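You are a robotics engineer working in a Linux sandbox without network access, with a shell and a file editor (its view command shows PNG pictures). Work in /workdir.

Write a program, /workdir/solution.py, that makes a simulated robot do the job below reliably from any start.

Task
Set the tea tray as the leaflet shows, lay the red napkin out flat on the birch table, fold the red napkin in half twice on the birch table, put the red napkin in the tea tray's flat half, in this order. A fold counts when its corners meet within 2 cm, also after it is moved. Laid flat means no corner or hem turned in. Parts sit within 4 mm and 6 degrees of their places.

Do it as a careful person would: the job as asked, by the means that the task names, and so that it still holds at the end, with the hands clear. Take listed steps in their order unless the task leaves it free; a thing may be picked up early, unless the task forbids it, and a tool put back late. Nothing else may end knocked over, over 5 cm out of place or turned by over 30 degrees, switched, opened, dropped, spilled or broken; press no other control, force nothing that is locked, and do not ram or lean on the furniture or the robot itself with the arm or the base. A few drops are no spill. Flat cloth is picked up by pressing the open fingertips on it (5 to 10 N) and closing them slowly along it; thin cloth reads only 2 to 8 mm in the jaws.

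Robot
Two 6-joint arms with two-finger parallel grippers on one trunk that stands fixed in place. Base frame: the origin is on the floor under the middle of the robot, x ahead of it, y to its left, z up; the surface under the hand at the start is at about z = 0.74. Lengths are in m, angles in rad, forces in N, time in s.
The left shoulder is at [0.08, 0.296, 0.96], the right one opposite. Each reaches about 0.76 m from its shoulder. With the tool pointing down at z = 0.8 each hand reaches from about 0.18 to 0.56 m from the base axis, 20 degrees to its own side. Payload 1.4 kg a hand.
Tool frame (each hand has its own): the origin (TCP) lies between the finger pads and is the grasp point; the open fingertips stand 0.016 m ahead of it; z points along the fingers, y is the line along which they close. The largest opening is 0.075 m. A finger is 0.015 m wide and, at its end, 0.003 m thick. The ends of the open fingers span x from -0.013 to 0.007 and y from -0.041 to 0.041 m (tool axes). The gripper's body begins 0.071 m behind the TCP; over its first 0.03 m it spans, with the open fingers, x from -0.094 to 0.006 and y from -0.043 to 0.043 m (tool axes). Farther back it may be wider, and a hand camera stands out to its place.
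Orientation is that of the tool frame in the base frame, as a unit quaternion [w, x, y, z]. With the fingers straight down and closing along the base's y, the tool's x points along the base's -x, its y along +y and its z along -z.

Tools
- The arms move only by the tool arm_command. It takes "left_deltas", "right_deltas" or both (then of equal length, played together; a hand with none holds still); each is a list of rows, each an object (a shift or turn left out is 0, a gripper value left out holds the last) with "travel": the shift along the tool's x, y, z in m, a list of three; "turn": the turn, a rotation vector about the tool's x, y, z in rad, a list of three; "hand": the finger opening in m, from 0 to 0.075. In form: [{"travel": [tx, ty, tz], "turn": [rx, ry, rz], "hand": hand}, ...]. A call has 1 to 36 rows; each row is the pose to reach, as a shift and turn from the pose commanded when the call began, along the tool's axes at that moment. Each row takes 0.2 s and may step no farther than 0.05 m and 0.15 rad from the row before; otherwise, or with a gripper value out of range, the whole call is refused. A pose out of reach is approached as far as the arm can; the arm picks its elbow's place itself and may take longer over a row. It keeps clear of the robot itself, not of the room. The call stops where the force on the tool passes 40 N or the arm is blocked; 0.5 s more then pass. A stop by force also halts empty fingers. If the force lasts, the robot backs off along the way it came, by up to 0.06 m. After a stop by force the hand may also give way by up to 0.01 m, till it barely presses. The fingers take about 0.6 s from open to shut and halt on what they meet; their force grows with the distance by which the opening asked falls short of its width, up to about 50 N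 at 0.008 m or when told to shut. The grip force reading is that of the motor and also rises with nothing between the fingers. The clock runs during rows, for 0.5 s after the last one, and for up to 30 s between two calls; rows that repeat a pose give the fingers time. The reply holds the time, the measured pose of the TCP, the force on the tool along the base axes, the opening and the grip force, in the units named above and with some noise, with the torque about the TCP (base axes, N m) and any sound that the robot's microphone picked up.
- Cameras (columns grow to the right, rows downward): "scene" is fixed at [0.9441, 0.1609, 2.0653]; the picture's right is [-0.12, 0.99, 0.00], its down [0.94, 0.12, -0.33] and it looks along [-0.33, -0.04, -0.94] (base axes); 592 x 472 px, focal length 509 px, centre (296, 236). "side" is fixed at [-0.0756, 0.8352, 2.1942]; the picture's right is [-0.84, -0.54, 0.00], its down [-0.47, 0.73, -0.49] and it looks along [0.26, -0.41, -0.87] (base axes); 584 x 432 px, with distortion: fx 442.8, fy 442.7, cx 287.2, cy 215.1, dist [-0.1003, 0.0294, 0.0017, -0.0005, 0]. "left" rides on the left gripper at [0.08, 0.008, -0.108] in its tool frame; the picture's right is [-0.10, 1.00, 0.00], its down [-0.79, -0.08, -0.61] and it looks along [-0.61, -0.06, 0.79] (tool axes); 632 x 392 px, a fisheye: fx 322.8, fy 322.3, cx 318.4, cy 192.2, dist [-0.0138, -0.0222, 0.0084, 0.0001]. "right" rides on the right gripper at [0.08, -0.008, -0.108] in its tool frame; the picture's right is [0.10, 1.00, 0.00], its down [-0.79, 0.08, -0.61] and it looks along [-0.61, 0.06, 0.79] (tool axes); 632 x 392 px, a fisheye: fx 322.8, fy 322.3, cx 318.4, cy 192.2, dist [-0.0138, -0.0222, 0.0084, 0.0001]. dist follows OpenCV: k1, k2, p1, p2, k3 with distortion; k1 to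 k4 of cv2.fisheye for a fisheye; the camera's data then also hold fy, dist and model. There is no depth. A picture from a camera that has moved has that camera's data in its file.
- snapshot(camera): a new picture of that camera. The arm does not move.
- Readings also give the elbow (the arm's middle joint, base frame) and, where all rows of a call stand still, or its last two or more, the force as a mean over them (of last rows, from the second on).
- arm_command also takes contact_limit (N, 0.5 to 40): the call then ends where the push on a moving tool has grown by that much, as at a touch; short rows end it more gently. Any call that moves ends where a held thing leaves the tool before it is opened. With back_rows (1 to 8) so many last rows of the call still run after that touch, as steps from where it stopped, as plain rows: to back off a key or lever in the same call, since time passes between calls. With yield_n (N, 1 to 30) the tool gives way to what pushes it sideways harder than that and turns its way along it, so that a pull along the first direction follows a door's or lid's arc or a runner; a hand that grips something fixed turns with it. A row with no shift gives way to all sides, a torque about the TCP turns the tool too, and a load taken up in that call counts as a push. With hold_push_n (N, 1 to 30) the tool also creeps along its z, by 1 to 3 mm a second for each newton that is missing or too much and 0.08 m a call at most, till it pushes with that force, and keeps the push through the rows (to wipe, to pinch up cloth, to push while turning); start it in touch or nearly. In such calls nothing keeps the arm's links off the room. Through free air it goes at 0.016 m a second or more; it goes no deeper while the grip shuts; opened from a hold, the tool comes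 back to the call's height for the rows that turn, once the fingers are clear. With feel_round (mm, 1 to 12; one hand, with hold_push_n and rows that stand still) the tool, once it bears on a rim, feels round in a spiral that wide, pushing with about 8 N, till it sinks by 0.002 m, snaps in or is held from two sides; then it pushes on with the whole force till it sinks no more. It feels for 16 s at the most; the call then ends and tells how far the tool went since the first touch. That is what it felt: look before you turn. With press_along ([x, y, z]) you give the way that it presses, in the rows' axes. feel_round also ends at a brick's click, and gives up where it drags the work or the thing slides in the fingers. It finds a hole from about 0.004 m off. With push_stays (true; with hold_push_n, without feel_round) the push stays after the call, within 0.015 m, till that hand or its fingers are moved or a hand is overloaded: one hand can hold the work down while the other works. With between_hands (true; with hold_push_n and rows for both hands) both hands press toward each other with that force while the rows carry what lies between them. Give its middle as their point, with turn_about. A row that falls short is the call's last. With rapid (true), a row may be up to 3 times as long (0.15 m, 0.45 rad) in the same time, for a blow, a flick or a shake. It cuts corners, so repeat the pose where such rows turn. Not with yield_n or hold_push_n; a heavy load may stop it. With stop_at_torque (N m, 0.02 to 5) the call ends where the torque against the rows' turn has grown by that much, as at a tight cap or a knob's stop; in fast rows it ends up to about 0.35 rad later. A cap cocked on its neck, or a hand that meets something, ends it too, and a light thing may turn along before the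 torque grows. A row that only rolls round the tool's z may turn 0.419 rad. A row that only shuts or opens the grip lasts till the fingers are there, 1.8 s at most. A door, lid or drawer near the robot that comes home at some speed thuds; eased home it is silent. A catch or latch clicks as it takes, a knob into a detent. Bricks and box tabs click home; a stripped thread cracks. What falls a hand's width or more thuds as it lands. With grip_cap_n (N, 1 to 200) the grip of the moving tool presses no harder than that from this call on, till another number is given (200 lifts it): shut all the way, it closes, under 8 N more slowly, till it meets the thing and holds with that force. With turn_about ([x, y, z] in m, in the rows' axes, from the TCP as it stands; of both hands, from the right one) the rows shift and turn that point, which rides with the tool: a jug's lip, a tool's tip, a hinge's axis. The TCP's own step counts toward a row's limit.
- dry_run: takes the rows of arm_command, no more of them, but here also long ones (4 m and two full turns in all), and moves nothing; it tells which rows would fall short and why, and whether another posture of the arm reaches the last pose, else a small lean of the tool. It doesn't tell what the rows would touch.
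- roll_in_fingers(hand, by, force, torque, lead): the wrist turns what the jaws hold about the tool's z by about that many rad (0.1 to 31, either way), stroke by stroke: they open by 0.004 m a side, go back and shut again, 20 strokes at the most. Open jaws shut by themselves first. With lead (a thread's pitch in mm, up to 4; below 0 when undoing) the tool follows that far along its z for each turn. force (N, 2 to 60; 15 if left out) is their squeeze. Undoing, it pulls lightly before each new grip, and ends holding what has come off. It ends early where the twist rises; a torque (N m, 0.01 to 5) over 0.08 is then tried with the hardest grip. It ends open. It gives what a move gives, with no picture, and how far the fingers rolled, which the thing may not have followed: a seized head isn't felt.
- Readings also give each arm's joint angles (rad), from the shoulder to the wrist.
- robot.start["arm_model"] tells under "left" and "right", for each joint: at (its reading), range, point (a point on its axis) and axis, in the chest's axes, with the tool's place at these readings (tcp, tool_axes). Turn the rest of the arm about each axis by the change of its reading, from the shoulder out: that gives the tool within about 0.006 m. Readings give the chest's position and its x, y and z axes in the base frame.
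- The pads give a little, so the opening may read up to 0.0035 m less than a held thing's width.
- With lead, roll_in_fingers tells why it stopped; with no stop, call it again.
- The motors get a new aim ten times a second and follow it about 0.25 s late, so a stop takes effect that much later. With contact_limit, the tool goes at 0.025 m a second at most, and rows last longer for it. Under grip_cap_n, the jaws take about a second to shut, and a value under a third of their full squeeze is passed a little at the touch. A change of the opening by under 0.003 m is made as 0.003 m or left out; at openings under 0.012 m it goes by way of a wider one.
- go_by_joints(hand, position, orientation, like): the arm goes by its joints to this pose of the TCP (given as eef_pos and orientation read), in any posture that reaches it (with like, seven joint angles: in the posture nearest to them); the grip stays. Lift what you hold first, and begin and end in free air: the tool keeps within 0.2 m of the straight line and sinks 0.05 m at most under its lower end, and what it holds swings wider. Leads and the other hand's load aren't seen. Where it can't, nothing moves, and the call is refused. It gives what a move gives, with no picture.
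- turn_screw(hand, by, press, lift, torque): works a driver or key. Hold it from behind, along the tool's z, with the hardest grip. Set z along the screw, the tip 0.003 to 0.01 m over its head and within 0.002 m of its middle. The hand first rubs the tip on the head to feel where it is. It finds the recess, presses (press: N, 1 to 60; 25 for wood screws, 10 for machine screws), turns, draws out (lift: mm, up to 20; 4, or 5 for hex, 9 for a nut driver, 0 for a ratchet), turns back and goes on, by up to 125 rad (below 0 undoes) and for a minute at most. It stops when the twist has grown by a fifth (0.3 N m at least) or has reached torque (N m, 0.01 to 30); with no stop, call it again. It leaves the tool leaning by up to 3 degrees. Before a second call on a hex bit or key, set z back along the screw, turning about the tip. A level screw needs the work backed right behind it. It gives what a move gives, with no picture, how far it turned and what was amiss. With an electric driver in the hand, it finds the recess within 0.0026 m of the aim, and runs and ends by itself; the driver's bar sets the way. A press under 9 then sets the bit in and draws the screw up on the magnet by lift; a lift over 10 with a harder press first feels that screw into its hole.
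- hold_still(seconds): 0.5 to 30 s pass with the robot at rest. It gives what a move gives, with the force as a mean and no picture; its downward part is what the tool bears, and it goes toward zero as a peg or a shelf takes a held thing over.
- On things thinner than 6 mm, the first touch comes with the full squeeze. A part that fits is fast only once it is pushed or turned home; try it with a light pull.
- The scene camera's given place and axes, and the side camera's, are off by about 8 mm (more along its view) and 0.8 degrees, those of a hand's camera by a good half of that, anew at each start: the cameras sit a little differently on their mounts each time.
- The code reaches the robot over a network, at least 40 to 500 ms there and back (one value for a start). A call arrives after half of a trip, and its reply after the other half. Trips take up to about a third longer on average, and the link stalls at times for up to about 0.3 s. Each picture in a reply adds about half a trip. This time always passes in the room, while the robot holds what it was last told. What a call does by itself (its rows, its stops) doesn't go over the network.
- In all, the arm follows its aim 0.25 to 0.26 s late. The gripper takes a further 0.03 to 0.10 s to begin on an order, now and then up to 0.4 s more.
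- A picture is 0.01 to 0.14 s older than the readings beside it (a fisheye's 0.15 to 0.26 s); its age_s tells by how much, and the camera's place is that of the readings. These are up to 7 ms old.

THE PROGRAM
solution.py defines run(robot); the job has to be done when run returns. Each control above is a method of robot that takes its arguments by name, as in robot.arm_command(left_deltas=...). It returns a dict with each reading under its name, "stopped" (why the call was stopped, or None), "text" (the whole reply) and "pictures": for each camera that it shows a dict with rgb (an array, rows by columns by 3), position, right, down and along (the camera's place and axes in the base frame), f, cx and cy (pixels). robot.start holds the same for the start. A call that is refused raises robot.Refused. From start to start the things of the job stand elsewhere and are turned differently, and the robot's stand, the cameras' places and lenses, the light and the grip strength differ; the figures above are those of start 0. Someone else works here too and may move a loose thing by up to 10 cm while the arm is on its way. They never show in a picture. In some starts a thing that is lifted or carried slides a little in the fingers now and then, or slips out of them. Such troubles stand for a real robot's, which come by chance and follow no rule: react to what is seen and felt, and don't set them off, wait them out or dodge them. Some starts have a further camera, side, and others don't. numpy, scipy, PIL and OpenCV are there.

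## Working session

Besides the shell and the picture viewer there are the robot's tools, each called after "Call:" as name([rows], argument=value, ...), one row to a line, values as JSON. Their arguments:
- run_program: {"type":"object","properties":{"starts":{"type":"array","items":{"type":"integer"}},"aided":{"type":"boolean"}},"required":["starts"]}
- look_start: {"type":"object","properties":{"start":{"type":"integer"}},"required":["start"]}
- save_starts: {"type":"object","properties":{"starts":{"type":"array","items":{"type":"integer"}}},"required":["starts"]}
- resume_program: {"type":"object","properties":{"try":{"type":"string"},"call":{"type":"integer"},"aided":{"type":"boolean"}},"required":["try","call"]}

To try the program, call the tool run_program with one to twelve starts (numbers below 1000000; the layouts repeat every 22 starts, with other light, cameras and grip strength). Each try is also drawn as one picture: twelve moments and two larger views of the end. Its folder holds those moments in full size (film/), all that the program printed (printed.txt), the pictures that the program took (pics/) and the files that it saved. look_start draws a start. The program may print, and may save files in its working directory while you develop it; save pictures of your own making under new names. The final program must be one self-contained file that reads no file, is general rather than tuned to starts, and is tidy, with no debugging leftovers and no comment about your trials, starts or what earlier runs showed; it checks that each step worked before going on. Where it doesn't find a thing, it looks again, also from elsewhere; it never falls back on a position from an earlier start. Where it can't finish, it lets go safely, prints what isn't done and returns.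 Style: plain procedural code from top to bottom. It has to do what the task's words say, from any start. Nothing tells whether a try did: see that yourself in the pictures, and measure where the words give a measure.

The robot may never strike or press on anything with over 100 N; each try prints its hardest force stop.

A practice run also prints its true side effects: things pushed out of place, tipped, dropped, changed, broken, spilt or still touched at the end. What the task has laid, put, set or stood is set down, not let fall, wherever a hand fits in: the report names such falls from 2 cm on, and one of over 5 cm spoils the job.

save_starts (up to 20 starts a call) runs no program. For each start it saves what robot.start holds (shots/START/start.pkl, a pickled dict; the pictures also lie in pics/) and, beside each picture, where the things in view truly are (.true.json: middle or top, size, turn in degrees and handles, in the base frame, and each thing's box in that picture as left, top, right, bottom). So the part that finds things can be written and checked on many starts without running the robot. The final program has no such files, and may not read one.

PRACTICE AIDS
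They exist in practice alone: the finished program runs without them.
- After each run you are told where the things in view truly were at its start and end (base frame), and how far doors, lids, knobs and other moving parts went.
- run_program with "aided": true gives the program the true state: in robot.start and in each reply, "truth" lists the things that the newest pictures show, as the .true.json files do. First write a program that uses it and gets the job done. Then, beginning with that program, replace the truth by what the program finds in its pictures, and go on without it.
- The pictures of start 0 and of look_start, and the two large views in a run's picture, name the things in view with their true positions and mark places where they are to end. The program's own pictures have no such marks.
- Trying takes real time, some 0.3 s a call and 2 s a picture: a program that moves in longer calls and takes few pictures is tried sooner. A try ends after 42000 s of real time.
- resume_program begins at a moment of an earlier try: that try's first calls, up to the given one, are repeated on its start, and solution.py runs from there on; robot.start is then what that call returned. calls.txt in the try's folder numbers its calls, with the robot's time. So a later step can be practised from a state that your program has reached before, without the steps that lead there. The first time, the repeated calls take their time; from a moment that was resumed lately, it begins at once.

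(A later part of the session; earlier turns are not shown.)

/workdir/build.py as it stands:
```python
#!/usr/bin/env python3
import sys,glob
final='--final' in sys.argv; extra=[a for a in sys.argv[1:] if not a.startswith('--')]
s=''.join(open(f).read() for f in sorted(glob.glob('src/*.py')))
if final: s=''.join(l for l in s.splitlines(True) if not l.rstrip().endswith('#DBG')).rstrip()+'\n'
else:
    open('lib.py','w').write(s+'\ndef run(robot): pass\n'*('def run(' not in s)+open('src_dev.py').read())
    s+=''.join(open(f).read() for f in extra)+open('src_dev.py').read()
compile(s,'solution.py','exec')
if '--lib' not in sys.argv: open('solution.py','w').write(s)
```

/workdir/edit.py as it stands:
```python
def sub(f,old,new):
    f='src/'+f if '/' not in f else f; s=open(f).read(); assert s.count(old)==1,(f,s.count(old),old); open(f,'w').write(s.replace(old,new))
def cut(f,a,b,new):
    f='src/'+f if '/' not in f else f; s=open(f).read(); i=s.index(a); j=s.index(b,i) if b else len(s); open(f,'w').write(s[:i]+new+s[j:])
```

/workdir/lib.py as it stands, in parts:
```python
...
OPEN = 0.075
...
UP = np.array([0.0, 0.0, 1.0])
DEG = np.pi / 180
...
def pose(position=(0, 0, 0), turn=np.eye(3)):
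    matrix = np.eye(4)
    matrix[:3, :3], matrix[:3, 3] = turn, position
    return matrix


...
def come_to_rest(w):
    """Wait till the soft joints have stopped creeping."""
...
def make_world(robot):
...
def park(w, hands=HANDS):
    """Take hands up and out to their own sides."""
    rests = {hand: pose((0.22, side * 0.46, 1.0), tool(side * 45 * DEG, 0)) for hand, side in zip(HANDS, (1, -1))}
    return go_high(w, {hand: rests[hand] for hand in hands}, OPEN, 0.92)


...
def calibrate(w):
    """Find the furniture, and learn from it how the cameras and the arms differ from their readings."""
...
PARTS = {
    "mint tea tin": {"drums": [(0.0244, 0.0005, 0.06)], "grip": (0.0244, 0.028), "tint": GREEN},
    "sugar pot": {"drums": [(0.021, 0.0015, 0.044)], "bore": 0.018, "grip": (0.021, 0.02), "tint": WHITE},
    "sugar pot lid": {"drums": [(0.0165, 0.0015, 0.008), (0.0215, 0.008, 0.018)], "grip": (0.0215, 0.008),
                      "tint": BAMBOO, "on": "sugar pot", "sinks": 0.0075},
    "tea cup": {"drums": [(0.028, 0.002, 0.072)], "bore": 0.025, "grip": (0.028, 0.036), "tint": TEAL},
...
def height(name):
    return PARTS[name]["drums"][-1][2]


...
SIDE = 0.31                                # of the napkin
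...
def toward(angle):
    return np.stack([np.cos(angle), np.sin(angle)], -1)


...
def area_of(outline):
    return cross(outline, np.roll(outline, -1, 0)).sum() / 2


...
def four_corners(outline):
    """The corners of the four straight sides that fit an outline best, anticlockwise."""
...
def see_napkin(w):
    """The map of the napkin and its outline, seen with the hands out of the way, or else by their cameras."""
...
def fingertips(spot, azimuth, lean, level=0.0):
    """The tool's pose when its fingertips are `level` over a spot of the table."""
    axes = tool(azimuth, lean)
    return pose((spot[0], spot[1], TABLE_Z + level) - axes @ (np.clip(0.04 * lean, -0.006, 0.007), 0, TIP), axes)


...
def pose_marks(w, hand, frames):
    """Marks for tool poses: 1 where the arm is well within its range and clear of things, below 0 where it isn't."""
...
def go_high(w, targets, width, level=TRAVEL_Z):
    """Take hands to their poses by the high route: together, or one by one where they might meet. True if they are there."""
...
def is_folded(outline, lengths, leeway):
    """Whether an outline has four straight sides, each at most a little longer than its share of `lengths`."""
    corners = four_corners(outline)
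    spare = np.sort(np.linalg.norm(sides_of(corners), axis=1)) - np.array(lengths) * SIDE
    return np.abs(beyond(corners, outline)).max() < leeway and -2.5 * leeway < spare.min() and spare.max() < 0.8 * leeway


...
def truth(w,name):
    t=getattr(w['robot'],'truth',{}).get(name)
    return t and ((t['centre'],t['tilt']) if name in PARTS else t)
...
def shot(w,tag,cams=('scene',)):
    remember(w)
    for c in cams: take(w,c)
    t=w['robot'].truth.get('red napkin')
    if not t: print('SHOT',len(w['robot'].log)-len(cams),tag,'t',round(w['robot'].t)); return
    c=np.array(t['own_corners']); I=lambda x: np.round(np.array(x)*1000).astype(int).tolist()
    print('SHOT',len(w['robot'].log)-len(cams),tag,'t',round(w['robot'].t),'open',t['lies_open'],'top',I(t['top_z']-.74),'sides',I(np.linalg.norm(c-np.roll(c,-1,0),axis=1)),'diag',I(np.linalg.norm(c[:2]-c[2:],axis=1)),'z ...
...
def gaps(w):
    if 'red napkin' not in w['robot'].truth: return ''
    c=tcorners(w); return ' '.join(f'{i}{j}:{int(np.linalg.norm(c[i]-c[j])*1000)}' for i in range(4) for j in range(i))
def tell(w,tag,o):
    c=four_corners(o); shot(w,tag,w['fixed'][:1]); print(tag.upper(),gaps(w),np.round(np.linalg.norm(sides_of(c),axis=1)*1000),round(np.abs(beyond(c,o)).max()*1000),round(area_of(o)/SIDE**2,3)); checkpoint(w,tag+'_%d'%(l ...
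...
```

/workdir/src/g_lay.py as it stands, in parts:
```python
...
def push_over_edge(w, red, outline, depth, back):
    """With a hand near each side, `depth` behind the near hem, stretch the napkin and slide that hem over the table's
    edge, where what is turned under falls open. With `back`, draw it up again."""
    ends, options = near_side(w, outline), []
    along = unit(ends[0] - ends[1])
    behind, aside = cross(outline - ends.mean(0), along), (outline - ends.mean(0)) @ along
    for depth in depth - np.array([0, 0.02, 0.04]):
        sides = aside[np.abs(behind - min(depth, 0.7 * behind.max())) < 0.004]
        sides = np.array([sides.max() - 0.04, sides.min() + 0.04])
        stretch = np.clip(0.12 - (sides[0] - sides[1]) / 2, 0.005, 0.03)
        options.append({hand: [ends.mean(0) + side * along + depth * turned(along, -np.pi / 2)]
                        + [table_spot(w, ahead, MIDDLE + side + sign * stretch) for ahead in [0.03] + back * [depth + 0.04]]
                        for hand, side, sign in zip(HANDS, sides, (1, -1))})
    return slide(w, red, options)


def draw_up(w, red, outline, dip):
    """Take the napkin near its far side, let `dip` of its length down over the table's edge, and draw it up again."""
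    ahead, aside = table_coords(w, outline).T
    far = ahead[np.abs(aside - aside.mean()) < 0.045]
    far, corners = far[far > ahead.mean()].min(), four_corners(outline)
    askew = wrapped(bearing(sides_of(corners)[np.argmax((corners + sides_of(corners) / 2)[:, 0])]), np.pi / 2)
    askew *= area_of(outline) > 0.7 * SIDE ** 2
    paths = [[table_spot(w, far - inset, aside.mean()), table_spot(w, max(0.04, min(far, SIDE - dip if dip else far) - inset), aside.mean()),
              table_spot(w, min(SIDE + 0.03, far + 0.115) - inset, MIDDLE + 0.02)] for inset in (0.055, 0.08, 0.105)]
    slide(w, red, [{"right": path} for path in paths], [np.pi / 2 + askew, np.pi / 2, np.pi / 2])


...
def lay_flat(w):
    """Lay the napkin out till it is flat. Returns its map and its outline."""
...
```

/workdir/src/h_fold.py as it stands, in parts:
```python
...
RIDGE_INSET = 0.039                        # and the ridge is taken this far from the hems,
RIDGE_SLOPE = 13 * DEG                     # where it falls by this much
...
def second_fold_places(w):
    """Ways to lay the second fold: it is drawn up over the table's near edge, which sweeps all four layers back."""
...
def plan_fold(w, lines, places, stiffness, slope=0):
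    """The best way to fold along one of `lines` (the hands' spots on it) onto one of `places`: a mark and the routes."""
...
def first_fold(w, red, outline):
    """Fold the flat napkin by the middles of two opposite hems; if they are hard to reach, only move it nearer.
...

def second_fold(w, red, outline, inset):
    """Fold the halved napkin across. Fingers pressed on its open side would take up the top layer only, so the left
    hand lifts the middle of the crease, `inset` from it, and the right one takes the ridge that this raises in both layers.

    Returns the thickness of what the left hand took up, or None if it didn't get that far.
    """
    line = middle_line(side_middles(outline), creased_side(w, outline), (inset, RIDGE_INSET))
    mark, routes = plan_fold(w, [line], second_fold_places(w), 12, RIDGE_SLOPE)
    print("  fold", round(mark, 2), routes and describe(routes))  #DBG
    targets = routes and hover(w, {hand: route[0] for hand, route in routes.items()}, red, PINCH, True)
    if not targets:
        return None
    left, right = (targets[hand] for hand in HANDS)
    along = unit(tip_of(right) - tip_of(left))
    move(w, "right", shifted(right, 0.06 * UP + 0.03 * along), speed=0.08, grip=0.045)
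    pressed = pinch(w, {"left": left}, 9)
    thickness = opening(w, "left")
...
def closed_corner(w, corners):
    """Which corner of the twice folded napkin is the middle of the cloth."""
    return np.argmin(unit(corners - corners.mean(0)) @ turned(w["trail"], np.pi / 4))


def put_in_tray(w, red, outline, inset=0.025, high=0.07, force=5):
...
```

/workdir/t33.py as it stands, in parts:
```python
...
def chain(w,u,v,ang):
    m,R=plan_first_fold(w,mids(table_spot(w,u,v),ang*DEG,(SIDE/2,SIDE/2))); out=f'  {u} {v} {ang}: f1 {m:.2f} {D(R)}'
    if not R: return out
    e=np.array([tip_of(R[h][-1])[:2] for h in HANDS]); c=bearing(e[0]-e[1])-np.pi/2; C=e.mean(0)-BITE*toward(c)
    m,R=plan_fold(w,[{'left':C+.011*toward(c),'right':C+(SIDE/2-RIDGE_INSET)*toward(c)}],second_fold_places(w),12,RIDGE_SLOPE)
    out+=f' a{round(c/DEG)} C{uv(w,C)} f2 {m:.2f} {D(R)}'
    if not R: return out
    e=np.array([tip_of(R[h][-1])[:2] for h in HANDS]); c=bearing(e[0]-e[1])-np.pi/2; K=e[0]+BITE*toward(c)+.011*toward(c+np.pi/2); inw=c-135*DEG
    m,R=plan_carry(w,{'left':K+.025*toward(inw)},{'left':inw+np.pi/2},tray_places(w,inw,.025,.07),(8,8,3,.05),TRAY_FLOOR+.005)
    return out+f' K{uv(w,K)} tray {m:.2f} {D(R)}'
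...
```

```bash
cd /workdir && cat src/d_parts.py
```

```text
# ---------------------------------------------------------------- seeing the parts
# A part is a stack of drums (radius, foot, top) on its own z axis. "bore" is the radius of its opening; "grip" is
# the radius by which it is held and how low the fingertips may go; "step" is the colour step at its silhouette;
# "tint" is its colour beside the table's, with the leeway.

GREEN, TEAL = (-0.55, -0.12, 0.45, 0.24), (-0.8, 0.2, 0.55, 0.2)
BAMBOO, WHITE = (0.17, -0.18, 0.13, 0.17), (-0.1, 0.2, 0.11, 0.16)
PARTS = {
    "mint tea tin": {"drums": [(0.0244, 0.0005, 0.06)], "grip": (0.0244, 0.028), "tint": GREEN},
    "sugar pot": {"drums": [(0.021, 0.0015, 0.044)], "bore": 0.018, "grip": (0.021, 0.02), "tint": WHITE},
    "sugar pot lid": {"drums": [(0.0165, 0.0015, 0.008), (0.0215, 0.008, 0.018)], "grip": (0.0215, 0.008),
                      "tint": BAMBOO, "on": "sugar pot", "sinks": 0.0075},
    "tea cup": {"drums": [(0.028, 0.002, 0.072)], "bore": 0.025, "grip": (0.028, 0.036), "tint": TEAL},
    "tea infuser": {"drums": [(0.0235, 0.0015, 0.042), (0.029, 0.042, 0.054)], "bore": 0.022, "grip": (0.029, 0.042),
                    "tint": WHITE, "on": "tea cup", "sinks": 0.043},
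    "cup lid": {"drums": [(0.0212, 0.0015, 0.007), (0.029, 0.007, 0.0115), (0.009, 0.019, 0.03)], "grip": (0.009, 0.019),
                "tint": TEAL, "on": "tea infuser", "sinks": 0.007},
}
PLAINEST_FIRST = ("mint tea tin", "tea cup", "cup lid", "sugar pot lid", "tea infuser", "sugar pot")


def height(name):
    return PARTS[name]["drums"][-1][2]


def widest(name):
    """Radius and top of a part's widest drum."""
    radius, _, top = max(PARTS[name]["drums"])
    return radius, top


def part_outline(name, frame, eye):
    """A part's rims and sides, for the part at pose `frame`; some of them lie behind the part itself."""
    part, edges = PARTS[name], []
    x, y, _ = apply(inverse(frame), eye)
    for radius, foot, top in part["drums"]:
        count = 16 if radius < 0.01 else 40
        edges += [ring(UP * top, radius, ANY, count), ring(UP * foot, radius, ANY, count)]
        for side in (-1, 1):
            angle = np.arctan2(y, x) + side * np.arccos(min(1.0, radius / (np.hypot(x, y) + 1e-9)))
            outward = np.array([np.cos(angle), np.sin(angle), 0])
            edges.append(edge(radius * outward + UP * (foot + 0.002), radius * outward + UP * (top - 0.002), outward,
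                              ANY, int((top - foot) / 0.003) + 1))
    if "bore" in part:
        edges.append(ring(UP * height(name), part["bore"], BRIGHTER))
    return placed(frame, np.vstack(edges))


def drums_of(frames):
    return [(frame,) + drum for name, frame in frames.items() for drum in PARTS[name]["drums"]]


def insert_drums(tray):
    """The tray's insert, as far as it hides what stands in its recesses."""
    return [(on_table(tray) @ pose((x, y, 0)), radius + 0.003, 0, TRAY_INSERT) for x, y, radius in RECESSES.values()]


def at_each(frames, points):
    """The same points of a thing, for each of many poses of it."""
    return points @ frames[:, :3, :3].swapaxes(1, 2) + frames[:, None, :3, 3]


def resting_poses(w, name, spots):
    """The poses in which a part can rest with its foot over these spots: upright, or leaning off the board."""
    board, foot = on_table(w["places"]["board"]), PARTS[name]["drums"][0][0] - 0.0015
    spots = np.c_[spots, np.full(len(spots), TABLE_Z)]
    local = apply(inverse(board), spots)[:, :2]
    beyond = np.abs(local) - BOARD
    inside = beyond.max(1) <= 0
    outward = np.where(inside[:, None], beyond == beyond.max(1, keepdims=True), np.maximum(beyond, 0))
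    off = np.where(inside, beyond.max(1), np.linalg.norm(outward, axis=1))
    downhill = np.cross(UP, unit(outward * np.sign(local)) @ board[:3, :2].T)
    lean = np.arctan(BOARD_TOP / np.maximum(off + 0.95 * foot, 0.01))
    tray = apply(inverse(on_table(w["places"]["tray"])), spots)[:, :2]
    level = np.where(np.all(np.abs(tray) < TRAY, 1), np.where(tray[:, 1] > INSERT_EDGE, TRAY_INSERT, TRAY_FLOOR),
                     np.where(off < 0.003, BOARD_TOP, 0))
    frames = np.tile(np.eye(4), (2, len(spots), 1, 1))
    frames[1, :, :3, :3] = Rotation.from_rotvec(downhill * lean[:, None]).as_matrix()
    frames[:, :, :3, 3] = spots + np.array([level, foot * np.sin(lean)])[:, :, None] * UP
    return frames[np.array([(off < 0.003) | (off > foot - 0.003), (off > -0.01) & (off < foot + 0.002)])]


def tint_share(w, view, name, frames):
    """For each pose of a part: how much of its picture has its colour, and how much of it shows."""
    radius, top = widest(name)
    foot = max(PARTS[name]["drums"])[1]
    body = np.vstack([0.75 * radius * spokes(6) + UP * z for z in (top, 0.5 * (foot + top), 0.8 * foot + 0.2 * top)])
    pixels = project(view, at_each(frames, body))
    tint, shows = PARTS[name]["tint"], sample(view["free"], pixels)
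    gaps = (sample(tints(w, view), pixels) - tint[:2]) / tint[2:]
    return np.mean(shows / (1 + np.sum(gaps ** 2, -1) ** 3), 1), shows.mean(1)


def outline_scores(view, name, frames, drums):
    """For each pose of a part: how well its outline fits a picture."""
    eye, scores = view["pose"][:3, 3], np.zeros(len(frames))
    rays = frames[:, :3, 3] - eye
    groups = np.unique(np.round(np.c_[unit(rays) / 0.15, frames[:, :2, 2] / 0.1]), axis=0, return_inverse=True)[1].ravel()
    maps = edge_maps(view, 3.5)
    for group in range(groups.max() + 1):
        members = np.flatnonzero(groups == group)
        middle = frames[members[len(members) // 2]]
        outline = part_outline(name, middle, eye)
        outline = outline[~hidden(outline[:, :3], eye, drums + drums_of({name: middle}))]
        normals = in_picture(view, view["pose"], outline)[1]
        ways = np.round(np.arctan2(normals[:, 1], normals[:, 0]) * 12 / np.pi).astype(int) % 12
        pixels = np.round(project(view, at_each(frames[members], apply(inverse(middle), outline[:, :3])))).astype(int)
        pixels = np.clip(pixels, 0, np.array(maps.shape[:0:-1]) - 1)
        scores[members] = maps[ways, pixels[..., 1], pixels[..., 0]].sum(1)
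    return scores


def nudged(frame, x):
    return frame @ small_motion(np.r_[x, 0])


def other_drums(w, name):
    return drums_of({other: frame for other, frame in w["parts"].items() if other != name}) + insert_drums(w["places"]["tray"])


def fit_part(w, name, views, start, sigma):
    """Refine a part's pose; also tells how well it fits (0 to 1)."""
    drums = other_drums(w, name)

    def model_for(view):
        def model(x):
            frame = nudged(start, x)
            return view["pose"], part_outline(name, frame, view["pose"][:3, 3]), drums + drums_of({name: frame})
        return view, range(5), model

    x, _, found = fit(np.zeros(5), np.array(sigma), [model_for(view) for view in views], (4, 3, 2, 2))
    return nudged(start, x), agreement(found)[0]


def best_pose(w, name, views, frames, sigma=None, expected=None):
    """The pose near one of `frames` in which a part best fits the pictures, and how well it does (0 to 1)."""
    share, shows = np.sum([tint_share(w, view, name, frames) for view in views], 0)
    share = share / np.maximum(shows, 0.4 * len(views))
    frames, share, best = frames[share > 0.25], share[share > 0.25], (0.0, None, 0.0)
    if not len(frames):
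        return best[1:]
    views, drums = [view for view in views if view["name"] in HANDS], other_drums(w, name)
    scores = np.sqrt(np.minimum(share, 0.5)) * sum(outline_scores(view, name, frames, drums) for view in views)
    if expected is not None:
        ends = np.array([(0, 0, 0), UP * height(name)])
        scores *= 1 - np.minimum(np.linalg.norm(at_each(frames, ends) - apply(expected, ends), axis=2).max(1) * 25, 0.12)
    plainest = scores.max()
    while scores.max() > max(0.6 * plainest, 0):
        start = frames[scores.argmax()]
        tilt = (3 if start[2, 2] < np.cos(4 * DEG) else 0.6) * DEG
        frame, fits = fit_part(w, name, views, start, sigma or (0.003, 0.003, 0.0015, tilt, tilt))
        best = max(best, (fits * scores.max(), frame, fits), key=lambda entry: entry[0])
        like = np.linalg.norm(frames[:, :3, 3] - start[:3, 3], axis=1) < 0.006
        scores[like & (frames[:, :3, 2] @ start[:3, 2] > np.cos(5 * DEG))] = 0
        plainest *= 1.08
    return best[1:]


def free_poses(w, name, spots):
    """The resting poses of a part over these spots that no other part is in the way of."""
    frames = resting_poses(w, name, spots)
    for other, frame in w["parts"].items():
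        if other != name:
            gaps = np.linalg.norm(frames[:, :2, 3] - frame[:2, 3], axis=1)
            frames = frames[gaps > 0.8 * (widest(name)[0] + widest(other)[0])]
    return frames


def find_parts(w, views):
    """Find the parts that aren't set yet. Returns the names of those that weren't found."""
    spots = grid((0.22, 0.003), (0.45, 0.003), (0, 1)) + (-0.18, 0.15, 0)
    spots = apply(on_table(w["places"]["table"]), spots)[:, :2]
    w["parts"] = {name: w["parts"][name] for name in w["set"]}
    for name in PLAINEST_FIRST:
        if name not in w["set"]:
            frame, share = best_pose(w, name, views, free_poses(w, name, spots))
            if share > 0.35:
                w["parts"][name] = frame
    return [name for name in PARTS if name not in w["parts"]]


def move_tray(w, place):
    """Note a new place of the tray, and of the parts that are set in it."""
    motion = on_table(place) @ inverse(on_table(w["places"]["tray"]))
    w["parts"].update({name: motion @ w["parts"][name] for name in w["set"]})
    w["places"]["tray"] = place


def fit_room(w, view, start, marks):
    """Fit to a picture a hand camera's own motion (6), the tray's (3) and that of the part set last (2).

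    `marks` are further outlines that lie on the table.
    """
    hand, tray = view["name"], on_table(w["places"]["tray"])
    tip = inverse(w["mounts"][hand] @ small_motion(w["errors"][hand][15:]))

    def model_for(names):
        def model(x):
            camera, places = view["pose"] @ small_motion(x[:6]), dict(w["places"], tray=w["places"]["tray"] + x[6:9])
            frames = dict(w["parts"])
            frames.update({name: shifted(frames[name], np.r_[x[9:], 0]) for name in w["set"][-1:]})
            frames.update({name: on_table(places["tray"]) @ inverse(tray) @ frames[name] for name in w["set"]})
            outlines = [part_outline(name, frames[name], camera[:3, 3]) for name in w["set"]] if "tray" in names else marks
            if hand in w["held"]:
                frames[w["held"][hand][0]] = camera @ tip @ w["held"][hand][1]
            drums = [(frame, radius + 0.002 * (name not in w["set"]), foot, top)
                     for name, frame in frames.items() for radius, foot, top in PARTS[name]["drums"]]
            drums += [drum for name, drum in zip(RECESSES, insert_drums(places["tray"])) if name in w["set"]]
            return camera, np.vstack([room_outline(places, camera, names)] + outlines), drums
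        return view, range(11), model

    sigma = np.r_[[0.003] * 3, [0.008] * 3, 0.001, 0.001, 0.005, 0.0005, 0.0005]
    x, _, found = fit(np.r_[start[:3, 3], rotvec(start[:3, :3]), np.zeros(5)], sigma,
                      [model_for(["tray"]), model_for(["table", "board"])], (12, 9, 7, 5, 3, 2, 2), np.zeros(11))
    return x, found


def look(w, hand, *marks):
    """A picture of a hand's camera; the furniture in it corrects the hand's pose and the tray's place."""
    remember(w)  #DBG
    view = take(w, hand)
    starts = [np.eye(4), inverse(view["pose"]) @ w["local"][hand] @ view["pose"]]
    x, found = max((fit_room(w, view, start, list(marks)) for start in starts), key=lambda result: agreement(result[1])[1])
    if found[0][0].sum() > 80 and agreement(found[:1])[0] < 0.4:
        place, share = search_tray(view, w["places"]["tray"])
        print("  tray moved?", place, w["places"]["tray"], share)  #DBG
        if share > 0.5:
            move_tray(w, place)
            x, found = fit_room(w, view, starts[0], list(marks))
    print("  look", len(w["robot"].log) - 1, np.round([agreement([one]) for one in found], 2).ravel(), np.round(x * 1000, 1))  #DBG
    if agreement(found)[0] > 0.35:
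        w["local"][hand] = view["pose"] @ small_motion(x[:6]) @ inverse(view["pose"])
        move_tray(w, w["places"]["tray"] + x[6:9])
        w["parts"].update({name: shifted(w["parts"][name], np.r_[x[9:], 0]) for name in w["set"][-1:]})
    return dict(view, pose=w["local"][hand] @ view["pose"])


def search_tray(view, around):
    """Look for a tray that has been moved; also tells how well the place found fits."""
    place = search_furniture(view, "tray", around, ((0.11, 0.005), (0.11, 0.005), (20 * DEG, 2 * DEG)), 4.0)
    place = search_furniture(view, "tray", place, ((0.006, 0.0015), (0.006, 0.0015), (2 * DEG, 0.5 * DEG)), 1.5)
    return fit_furniture(view, "tray", place)


def near_poses(frame, shifts):
    frames = np.tile(frame, (len(shifts), 1, 1))
    frames[:, :3, 3] += shifts
    return frames


def see_loose(w, view, name, within):
    """Find a loose part again near its last place. True if it is there."""
    shifts = grid((within, 0.0012), (within, 0.0012), (0, 1))
    frames = np.vstack([free_poses(w, name, w["parts"][name][:2, 3] + shifts[:, :2]), near_poses(w["parts"][name], shifts)])
    frame, share = best_pose(w, name, [view], frames, expected=w["parts"][name])
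    if share > 0.35:
        w["parts"][name] = frame
        print("    loose", np.round(apply(frame, UP * height(name) / 2), 4), round(np.arccos(frame[2, 2]) / DEG, 1), round(share, 2), truth(w, name))  #DBG
    return share > 0.35


def see_held(w, view):
    """Find how the part in a hand sits between its fingers; the farther a pose is from the last, the better it has to fit."""
    hand = view["name"]
    name, held = w["held"][hand]
    tip = hand_pose(w, hand)
    if PARTS[name]["grip"][0] == widest(name)[0]:
        view = dict(view, free=free_area(w, view, fingers=False))
    short = height(name) - PARTS[name]["grip"][1] < 0.02
    shifts = grid((0.009, 0.0012), (0.001, 0.001), (0.009, 0.0012)) @ tip[:3, :3].T
    turns = grid((6 * DEG * short, 6 * DEG), (21 * DEG, 1.5 * DEG), (0, 1))
    frames = np.vstack([near_poses(tip @ pose(UP * 0.01, rot(turn)) @ pose(UP * -0.01) @ held, shifts) for turn in turns])
    sigma = (0.002, 0.0007, 0.002, (2 if short else 0.5) * DEG, 3 * DEG)
    fits = [fit_part(w, name, [view], tip @ held, (0.0005, 0.0005, 0.0005, 0.2 * DEG, 0.4 * DEG)),
            fit_part(w, name, [view], tip @ held, (0.0015, 0.001, 0.0015, 2 * DEG, 2 * DEG)),
            best_pose(w, name, [view], frames, sigma, tip @ held)]
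    shares = np.array([share for _, share in fits])
    w["parts"][name] = fits[np.argmax(np.maximum(shares, (0.25, 0, 0)) - (0, 0.1, 0.24))][0]
    w["held"][hand] = name, inverse(tip) @ w["parts"][name]
    print("    held", np.round(w["held"][hand][1][:3, 3] * 1000, 1), np.round(w["held"][hand][1][:2, 2] / DEG, 1), np.round(shares, 2))  #DBG
< truncated lines 283-286 >
...s in."""
    if name in RECESSES:
        return on_table(w["places"]["tray"]) @ pose(RECESSES[name][:2] + (TRAY_FLOOR,)), TRAY_INSERT - TRAY_FLOOR
    below, sinks = PARTS[name]["on"], PARTS[name]["sinks"]
    return pose(apply(w["parts"][below], UP * (height(below) - sinks))), sinks


def see_seated(w, view, name):
    """Find a part that was let go at its place. True if it sits there; if it is perched, its pose is noted."""
    goal, _ = goal_of(w, name)
    middle, tilts = pose(UP * height(name) / 2), grid((20 * DEG, 4 * DEG), (20 * DEG, 4 * DEG))
    shifts = grid((0.006, 0.0015), (0.006, 0.0015), (0.006, 0.002)) + 0.004 * UP
    frames = np.vstack([near_poses(nudged(goal @ middle, np.r_[0, 0, 0, tilt]) @ inverse(middle), shifts)
                        for tilt in tilts[np.linalg.norm(tilts, axis=1) < 21 * DEG]])
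    frame, share = best_pose(w, name, [view], frames, expected=goal)
    if share < 0.3:
        del w["parts"][name]
        return False
    off = (frame @ middle - goal @ middle)[:3, 3]
    print("    seated?", np.round(off * 1000, 1), round(np.arccos(frame[2, 2]) / DEG, 1), round(share, 2), truth(w, name))  #DBG
    seated = np.linalg.norm(off[:2]) < 0.004 and off[2] < 0.0035 and frame[2, 2] > np.cos(6.5 * DEG)
    w["parts"][name] = goal if seated else frame
    return seated


# ---------------------------------------------------------------- planning grasps

PLATE = (0.178, 0.8, 0.895)                # the robot's own plate: front, underside, top
TRAVEL_Z = 0.89


def hand_points(width):
    """Points on the fingers, the gripper's body, its camera and the wrist, in the tool frame."""
    camera = box_corners((0.074, 0.102), (-0.023, 0.023), (-0.104, -0.132))
    stalk = box_corners((0.0, 0.08), (-0.012, 0.012), (-0.11, -0.13))
    wrist = box_corners((-0.08, -0.005), (-0.035, 0.035), (-0.1, -0.2))
    shares = np.linspace(0, 0.5, 3)[:, None, None, None]
    points = np.vstack([(solid[:, None] * shares + solid[None] * (1 - shares)).reshape(-1, 3)
                        for solid in hand_solids(width) + [camera, stalk, wrist]])
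    return np.unique(points.round(4), axis=0)


HAND_POINTS = np.vstack([box_corners((0.102,), (-0.023, 0.023), (-0.104, -0.132)), (0.05, 0, -0.12),
                         box_corners((-0.094, 0.008), (-0.05, 0.05), (-0.062, -0.1)),
                         box_corners((0,), (-0.035, 0.035), (0, -0.03))])


def clearance(w, points, but=()):
    """How far a set of points, or each of many sets, keeps from the table and from what stands on it."""
    tray, board = (apply(inverse(on_table(w["places"][name])), points) for name in ("tray", "board"))
    gaps = [tray[..., 2],
            np.maximum(np.max(np.abs(board[..., :2]) - BOARD, -1), board[..., 2] - BOARD_TOP),
            np.maximum(np.max(np.abs(tray[..., :2]) - TRAY, -1), tray[..., 2] - TRAY_RIM)]
    for name, frame in w["parts"].items():
        if name not in but:
            x, y, z = np.moveaxis(apply(inverse(frame), points), -1, 0)
            gaps.append(np.maximum(np.hypot(x, y) - widest(name)[0], z - height(name)))
    return np.min(gaps, (0, -1))


def plate_clearance(points):
    x, _, z = np.moveaxis(points, -1, 0)
    return np.max([x - PLATE[0], PLATE[1] - z, z - PLATE[2]], 0).min(-1) - 0.005


def facing(frame, azimuth):
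    """A round part's pose, turned about its own axis so that its x axis points toward `azimuth`."""
    side = unit(np.cross(frame[:3, 2], (np.cos(azimuth), np.sin(azimuth), 0)))
    return pose(frame[:3, 3], np.c_[np.cross(side, frame[:3, 2]), side, frame[:3, 2]])


def grip_of(name, lean):
    """The tool's pose in a part's frame when it holds the part at this lean."""
    axes = tool(0, lean)
    on_axis = np.array([0.0005 + 0.003 * np.clip(lean / (35 * DEG), -1, 1), 0, TIP - 0.004 * abs(np.sin(lean))])
    lowest = max((x - on_axis[0]) * np.sin(lean) for x in (-0.006, 0.007)) + (TIP - on_axis[2]) * np.cos(lean)
    return pose(UP * (PARTS[name]["grip"][1] + lowest) - axes @ on_axis, axes)


def wide_for(name):
    return min(OPEN, 2 * PARTS[name]["grip"][0] + 0.02)


def rise_for(name):
    """How far the hand goes up from a part for its fingers to be well clear of it."""
    return height(name) - PARTS[name]["grip"][1] + 0.02


def best_azimuth(w, hand, name, frame, grip, rise, but):
    """The side from which to hold a part at `frame`, and a mark for it: below 0 it can't be done."""
    radial = np.arctan2(*(frame[:3, 3] - w["arms"][hand]["base"])[1::-1])
    points, best = hand_points(wide_for(name)), (-np.inf, 0.0)
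    for turn in np.array([0, 15, -15, 30, -30, 45, -45, 60, -60, 75, -75, 90, -90]) * DEG:
        targets = [facing(frame, radial + turn) @ pose(UP * up) @ grip for up in (0, rise)]
        room = min(joint_room(w, hand, target) for target in targets)
        swept = np.vstack([apply(target, points) for target in targets])
        gap = min(clearance(w, swept, but), plate_clearance(swept))
        mark = min(1.0, room / 0.15, (gap - 0.002) / 0.009) - 0.12 * abs(turn)
        best = max(best, (mark, radial + turn))
        if best[0] >= 1 - 0.12 * abs(turn):
            break
    return best


def stack_of(name):
    """A part and those that it comes to lie on."""
    return [name] + (stack_of(PARTS[name]["on"]) if "on" in PARTS[name] else [])


def plan_move(w, hand, name):
    """The lean and azimuth with which a part is best taken: so that it can be set in its place, if that can be."""
    plans, (goal, depth) = [], goal_of(w, name)
    for lean in np.arange(-40, 56, 5) * DEG:
        grip = grip_of(name, lean)
        taking, azimuth = best_azimuth(w, hand, name, w["parts"][name], grip, rise_for(name), [name])
        setting = best_azimuth(w, hand, name, goal, grip, depth + 0.02, stack_of(name))[0] if lean >= 0 else -1
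        mark = taking + 0.5 * min(setting, 0.7) * (setting > 0.15) + 0.1 * setting * (setting > 0.7)
        plans.append((mark - 0.2 * abs(lean - 15 * DEG), lean, azimuth, taking, setting))
    print("  plan", name, np.round(max(plans)[3:], 2), np.round(np.array(max(plans)[1:3]) / DEG))  #DBG
    return max(plans)[1:3]


def low_route(w, hand, target):
    """Poses that carry the held part to the tool pose `target`: round or over the others, and no higher than needed."""
    name, held = w["held"][hand]
    body = np.vstack([radius * spokes(12) + UP * z for radius, foot, top in PARTS[name]["drums"] for z in (foot, top)])
    points, here, routes = np.vstack([hand_points(opening(w, hand)), apply(held, body)]), aim(w, hand), []
    for *detour, early in grid((0.08, 0.08), (0.08, 0.08), (0, 1), (1, 1)):
        route = [pose(between(here, target, share)[:3, 3] + np.sin(share * np.pi) * np.array(detour),
                      between(here, target, share + early * share * (1 - share))[:3, :3]) for share in np.linspace(0, 1, 21)]
        levels = np.full(len(route), min(here[2, 3], target[2, 3]))
        for index, step in enumerate(route):
            while clearance(w, apply(step, points) + UP * (levels[index] - step[2, 3]), [name]) < 0.012:
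                levels[index] += 0.006
        levels = np.max([np.pad(levels, 1)[first:first + len(route)] for first in range(3)], 0)
        levels = np.maximum(levels, np.linspace(here[2, 3], target[2, 3], len(route)))
        route = [shifted(step, UP * (level - step[2, 3])) for step, level in zip(route, levels)]
        room = min(min(joint_room(w, hand, step), 10 * plate_clearance(apply(step, points))) for step in route[2:-2:2])
        cost = np.mean(levels) + 0.08 * np.linalg.norm(detour) + 0.002 * abs(early) + 2 * max(0, 0.05 - room)
        routes.append((cost, route + [target]))
    return min(routes, key=lambda entry: entry[0])[1]


# ---------------------------------------------------------------- setting the tray

def high_route(w, hand, target, level=TRAVEL_Z):
    """Poses that lead up over all that stands on the table, across by the joints, and down to a pose."""
    arm, corners = w["arms"][hand], [shifted(end, UP * max(0, level - end[2, 3])) for end in (aim(w, hand), target)]
    for index, corner in enumerate(corners):
        drawn_back = [corner @ pose((0, 0, -back)) for back in np.arange(0, 0.1, 0.01)]
        corners[index] = max(drawn_back, key=lambda end: min(0.05, joint_room(w, hand, end)))
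    first, last = (np.clip(solve_joints(arm, as_read(w, hand, end)), *(arm["range"] + (0.08, -0.08)).T) for end in corners)
    across = [best_correction(w, hand, q) @ forward(arm, q)[0] for q in np.linspace(first, last, 7)]
    return [shifted(step, UP * max(0, level - 0.02 - step[2, 3])) for step in across] + [target]


def travel(w, hand, target, **options):
    """Go to a pose by the high route, and come to rest. True if the hand has got there."""
    done = any(move(w, hand, *high_route(w, hand, target), **options) for _ in range(3))
    come_to_rest(w)
    return done


def holds(w, hand):
    return abs(opening(w, hand) + 0.001 - 2 * PARTS[w["held"][hand][0]]["grip"][0]) < 0.005


def let_go(w, hand):
    """Open the fingers and draw the hand up from the part that it held."""
    name, _ = w["held"].pop(hand)
    set_grip(w, hand, wide_for(name))
    move(w, hand, shifted(aim(w, hand), UP * rise_for(name)), speed=0.08)
    come_to_rest(w)


def pick(w, hand, name):
    """Take a loose part and lift it a little. True if it is in the hand."""
    def above(gap):
        return facing(w["parts"][name], azimuth) @ pose(UP * gap) @ grip_of(name, lean)

    lean, azimuth = plan_move(w, hand, name)
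    if not (travel(w, hand, above(rise_for(name) + 0.015), grip=OPEN) and see_loose(w, look(w, hand), name, 0.02)):
        return False
    lean, azimuth = plan_move(w, hand, name)
    come_down(w, hand, above(rise_for(name) - 0.004), grip=wide_for(name))
    for gap in (0.009, 0):
        if not (see_loose(w, look(w, hand), name, 0.01) and sink_to(w, hand, above(gap), contact_limit=15)):
            move(w, hand, above(rise_for(name)), speed=0.08)
            return False
    set_grip(w, hand, 0, grip_cap_n=30)
    w["held"][hand] = name, inverse(grip_of(name, lean))
    print("  gripped", opening(w, hand), truth(w, name))  #DBG
    if holds(w, hand):
        move(w, hand, shifted(hand_pose(w, hand), 0.02 * UP), speed=0.06)
        come_to_rest(w)
    if not holds(w, hand):
        let_go(w, hand)
        return False
    see_held(w, look(w, hand))
    return True


def put_aside(w, hand):
    """Stand the held part on a free spot of the drying board, from where it can be taken anew."""
    name, held = w["held"][hand]
    spots = apply(on_table(w["places"]["board"]), grid((0.01, 0.01), (BOARD[1] - 0.03, 0.02), (0, 1)) + UP * BOARD_TOP)
    choices = []
    for spot in spots:
        gap = clearance(w, spot + (widest(name)[0] + 0.015) * spokes(16) + 0.015 * UP, [name])
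        if gap > 0:
            mark, azimuth = best_azimuth(w, hand, name, pose(spot), inverse(held), rise_for(name), [name])
            distance = np.linalg.norm(spot - w["parts"][name][:3, 3])
            choices.append((mark + 20 * gap - distance, facing(pose(spot), azimuth)))
    frame = max(choices, key=lambda choice: choice[0])[1]
    print("  aside", np.round(max(c[0] for c in choices), 2), np.round(frame[:3, 3], 3))  #DBG
    move(w, hand, *low_route(w, hand, shifted(frame, 0.02 * UP) @ inverse(held)), speed=0.12)
    come_to_rest(w)
    see_held(w, look(w, hand))
    sink_to(w, hand, shifted(frame, 0.009 * UP) @ inverse(w["held"][hand][1]), contact_limit=10)
    move(w, hand, shifted(frame, -0.002 * UP) @ inverse(w["held"][hand][1]), speed=0.02, contact_limit=6)
    let_go(w, hand)
    w["parts"][name] = frame


def seat(w, hand, azimuth):
    """Line the held part up over its place and lower it in. True if it has gone all the way down."""
    name = w["held"][hand][0]

    def offset():
        see_held(w, look(w, hand))
        print("  over", np.round((w["parts"][name][:3, 3] - goal_of(w, name)[0][:3, 3]) * 1000, 1), round(np.arccos(w["parts"][name][2, 2]) / DEG, 1), truth(w, name))  #DBG
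        return w["parts"][name][:3, 3] - goal_of(w, name)[0][:3, 3]

    off = offset()
    for gap, leeway in ((0.012, 0), (0.005, 0.001), (0.005, 0.001), (0.005, 0.0014), (0.005, 0.002)):
        goal, depth = goal_of(w, name)
        target = shifted(facing(goal, azimuth), UP * (depth + gap)) @ inverse(w["held"][hand][1])
        come_down(w, hand, target)
        if not holds(w, hand) or hand_pose(w, hand)[2, 3] > target[2, 3] + 0.007:
            return False
        off = offset()
        if np.linalg.norm(off[:2]) < leeway:
            break
    for level in (depth - 0.006, -0.002)[int(depth < 0.015):]:
        move(w, hand, shifted(aim(w, hand), UP * (level - off[2])), speed=0.02, contact_limit=10)
        come_to_rest(w)
        off = offset()
        if not holds(w, hand) or off[2] > max(level, 0) + 0.0035:
            return False
    return True


def place(w, hand):
    """Set the held part in its place, or back on the board if it can't be done with this grip. True if it is set."""
    name, (goal, depth) = w["held"][hand][0], goal_of(w, w["held"][hand][0])
    for _ in range(3):
        held = w["held"][hand][1]
        mark, azimuth = best_azimuth(w, hand, name, goal, inverse(held), depth + 0.02, stack_of(name))
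        if mark < 0.05 or abs(held[1, 2]) > np.sin(5 * DEG) or held[0, 2] > np.sin(12 * DEG):
            break
        move(w, hand, *low_route(w, hand, shifted(facing(goal, azimuth), UP * (depth + 0.026)) @ inverse(held)), speed=0.12)
        come_to_rest(w)
        if holds(w, hand) and seat(w, hand, azimuth):
            let_go(w, hand)
            return see_seated(w, look(w, hand), name)
        if not holds(w, hand):
            break
        rise = max(0.035, goal[2, 3] + depth + 0.03 - w["parts"][name][2, 3])
        move(w, hand, shifted(aim(w, hand), UP * rise), speed=0.06)
    if holds(w, hand):
        put_aside(w, hand)
    else:
        let_go(w, hand)
        del w["parts"][name]
    return False


def survey(w):
    """Look over the board and the tray, and find the loose parts anew."""
    park(w, ["left"])
    views, targets = [take(w, w["fixed"][0])], calibration_poses(w)["left"]
    for target in targets[:3] + targets[4:6]:
        travel(w, "left", target)
        views.append(look(w, "left"))
    find_parts(w, views)


def set_tray(w, views):
    """Set the parts in the leaflet's order."""
    find_parts(w, views)
    for name in PARTS:
        for _ in range(6):
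            print("==", name, w["reading"]["t"])  #DBG
            if name not in w["parts"]:
                survey(w)
            if name not in w["parts"]:
                continue
            if not pick(w, "left", name):
                del w["parts"][name]
            elif place(w, "left"):
                w["set"].append(name)
                print("  SET", truth(w, name))  #DBG
                break
        else:
            raise RuntimeError("the " + name + " could not be set in its place")
```

```bash
cd /workdir && python3 - <<'E'
from edit import *
sub('h_fold.py','''    mark, routes = plan_fold(w, [line], second_fold_places(w), 12, RIDGE_SLOPE)
''','''    mark, routes = plan_second_fold(w, line)
''')
sub('h_fold.py','''def second_fold(w, red, outline, inset):''','''def plan_second_fold(w, line):
    for stiffness in (12, 4, 1):
        mark, routes = plan_fold(w, [line], second_fold_places(w), stiffness, RIDGE_SLOPE)
        if routes:
            break
    return mark, routes


def second_fold(w, red, outline, inset):''')
sub('./t33.py',"m,R=plan_fold(w,[{'left':C+.011*toward(c),'right':C+(SIDE/2-RIDGE_INSET)*toward(c)}],second_fold_places(w),12,RIDGE_SLOPE)","m,R=plan_second_fold(w,{'left':C+.011*toward(c),'right':C+(SIDE/2-RIDGE_INSET)*toward(c)})")
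sub('g_lay.py','''        sides = aside[np.abs(behind - min(depth, 0.7 * behind.max())) < 0.004]
''','''        gaps = np.abs(behind - min(depth, 0.7 * behind.max()))
        sides = aside[gaps < gaps.min() + 0.004]
''')
sub('g_lay.py','''    far = ahead[np.abs(aside - aside.mean()) < 0.045]
    far, corners = far[far > ahead.mean()].min(), four_corners(outline)
''','''    far = ahead[np.abs(aside - aside.mean()) < 0.045]
    far, corners = far[far > far.mean()].min(), four_corners(outline)
''')
E
cat > exp/p2.py <<'E'
def begin(robot):
    w=make_world(robot); views=calibrate(w)
    for n in PARTS:
        t=robot.truth.get(n)
        if t: w['parts'][n]=pose(np.array(t['centre'])-UP*height(n)/2+np.r_[w['places']['table'][:2]-robot.truth['birch table']['top'][:2],0])
    return w
def close_ups(w,o):
    c=four_corners(o); k=closed_corner(w,c); O=c[k-2]
    for az,lean,back,level in ((90,0,.03,.03),):
        T=fingertips(O+(.075-back)*toward(az*DEG)*(1 if lean==0 else .8),az*DEG,lean*DEG,level)
        if pose_marks(w,'right',T[None])[0]>0 and go_high(w,{'right':T},OPEN,.88): come_to_rest(w); shot(w,'close',['right'])
    park(w)
def finish_up(w,red,o):
    close_ups(w,o)
    for _ in range(2):
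        if put_in_tray(w,red,o): break
        print('FAILED tray'); red,o=see_napkin(w)
    shot(w,'tray',['left']); red,o=see_napkin(w); tell(w,'tray',o)
def run(robot):
    w=begin(robot)
    for _ in range(3):
        if first_fold(w,*lay_flat(w)): break
    red,o=see_napkin(w); tell(w,'fold1',o)
    if not is_folded(o,(.5,.5,1,1),.025): return
    inset=.011
    for _ in range(3):
        th=second_fold(w,red,o,inset); red,o=see_napkin(w); tell(w,'fold2',o)
        if area_of(o)<.4*SIDE**2: break
        if th is not None: inset+=-0.003 if th>0.0009 else 0.004
    else: return
    finish_up(w,red,o)
E
./build.py exp/p2.py && time python3 t33.py 0,12,7 "[(.17,-.28,0)]"
```

```text
0 [0.63 0.17]
  0.17 -0.28 0: f1 1.92 {l:[(-90,10),(-150,36)],r:[(90,10),(65,31)]} a-61 C(21, -24) f2 0.81 {l:[(-61,40),(-73,42)],r:[(-241,30),(90,41)]} K(17, -15) tray 0.73 {l:[(44,10),(49,42)]} 7
12 [0.68 0.12]
  0.17 -0.28 0: f1 2.26 {l:[(-90,10),(-135,36)],r:[(90,20),(45,40)]} a-45 C(12, -26) f2 0.02 {l:[(-45,48),(-73,47)],r:[(-45,20),(-90,36)]} K(17, -15) tray 0.77 {l:[(43,10),(43,42)]} 9
7 [0.78 0.07]
  0.17 -0.28 0: f1 -inf None 2
real	0m19.084s
user	0m18.987s
sys	0m0.138s
```

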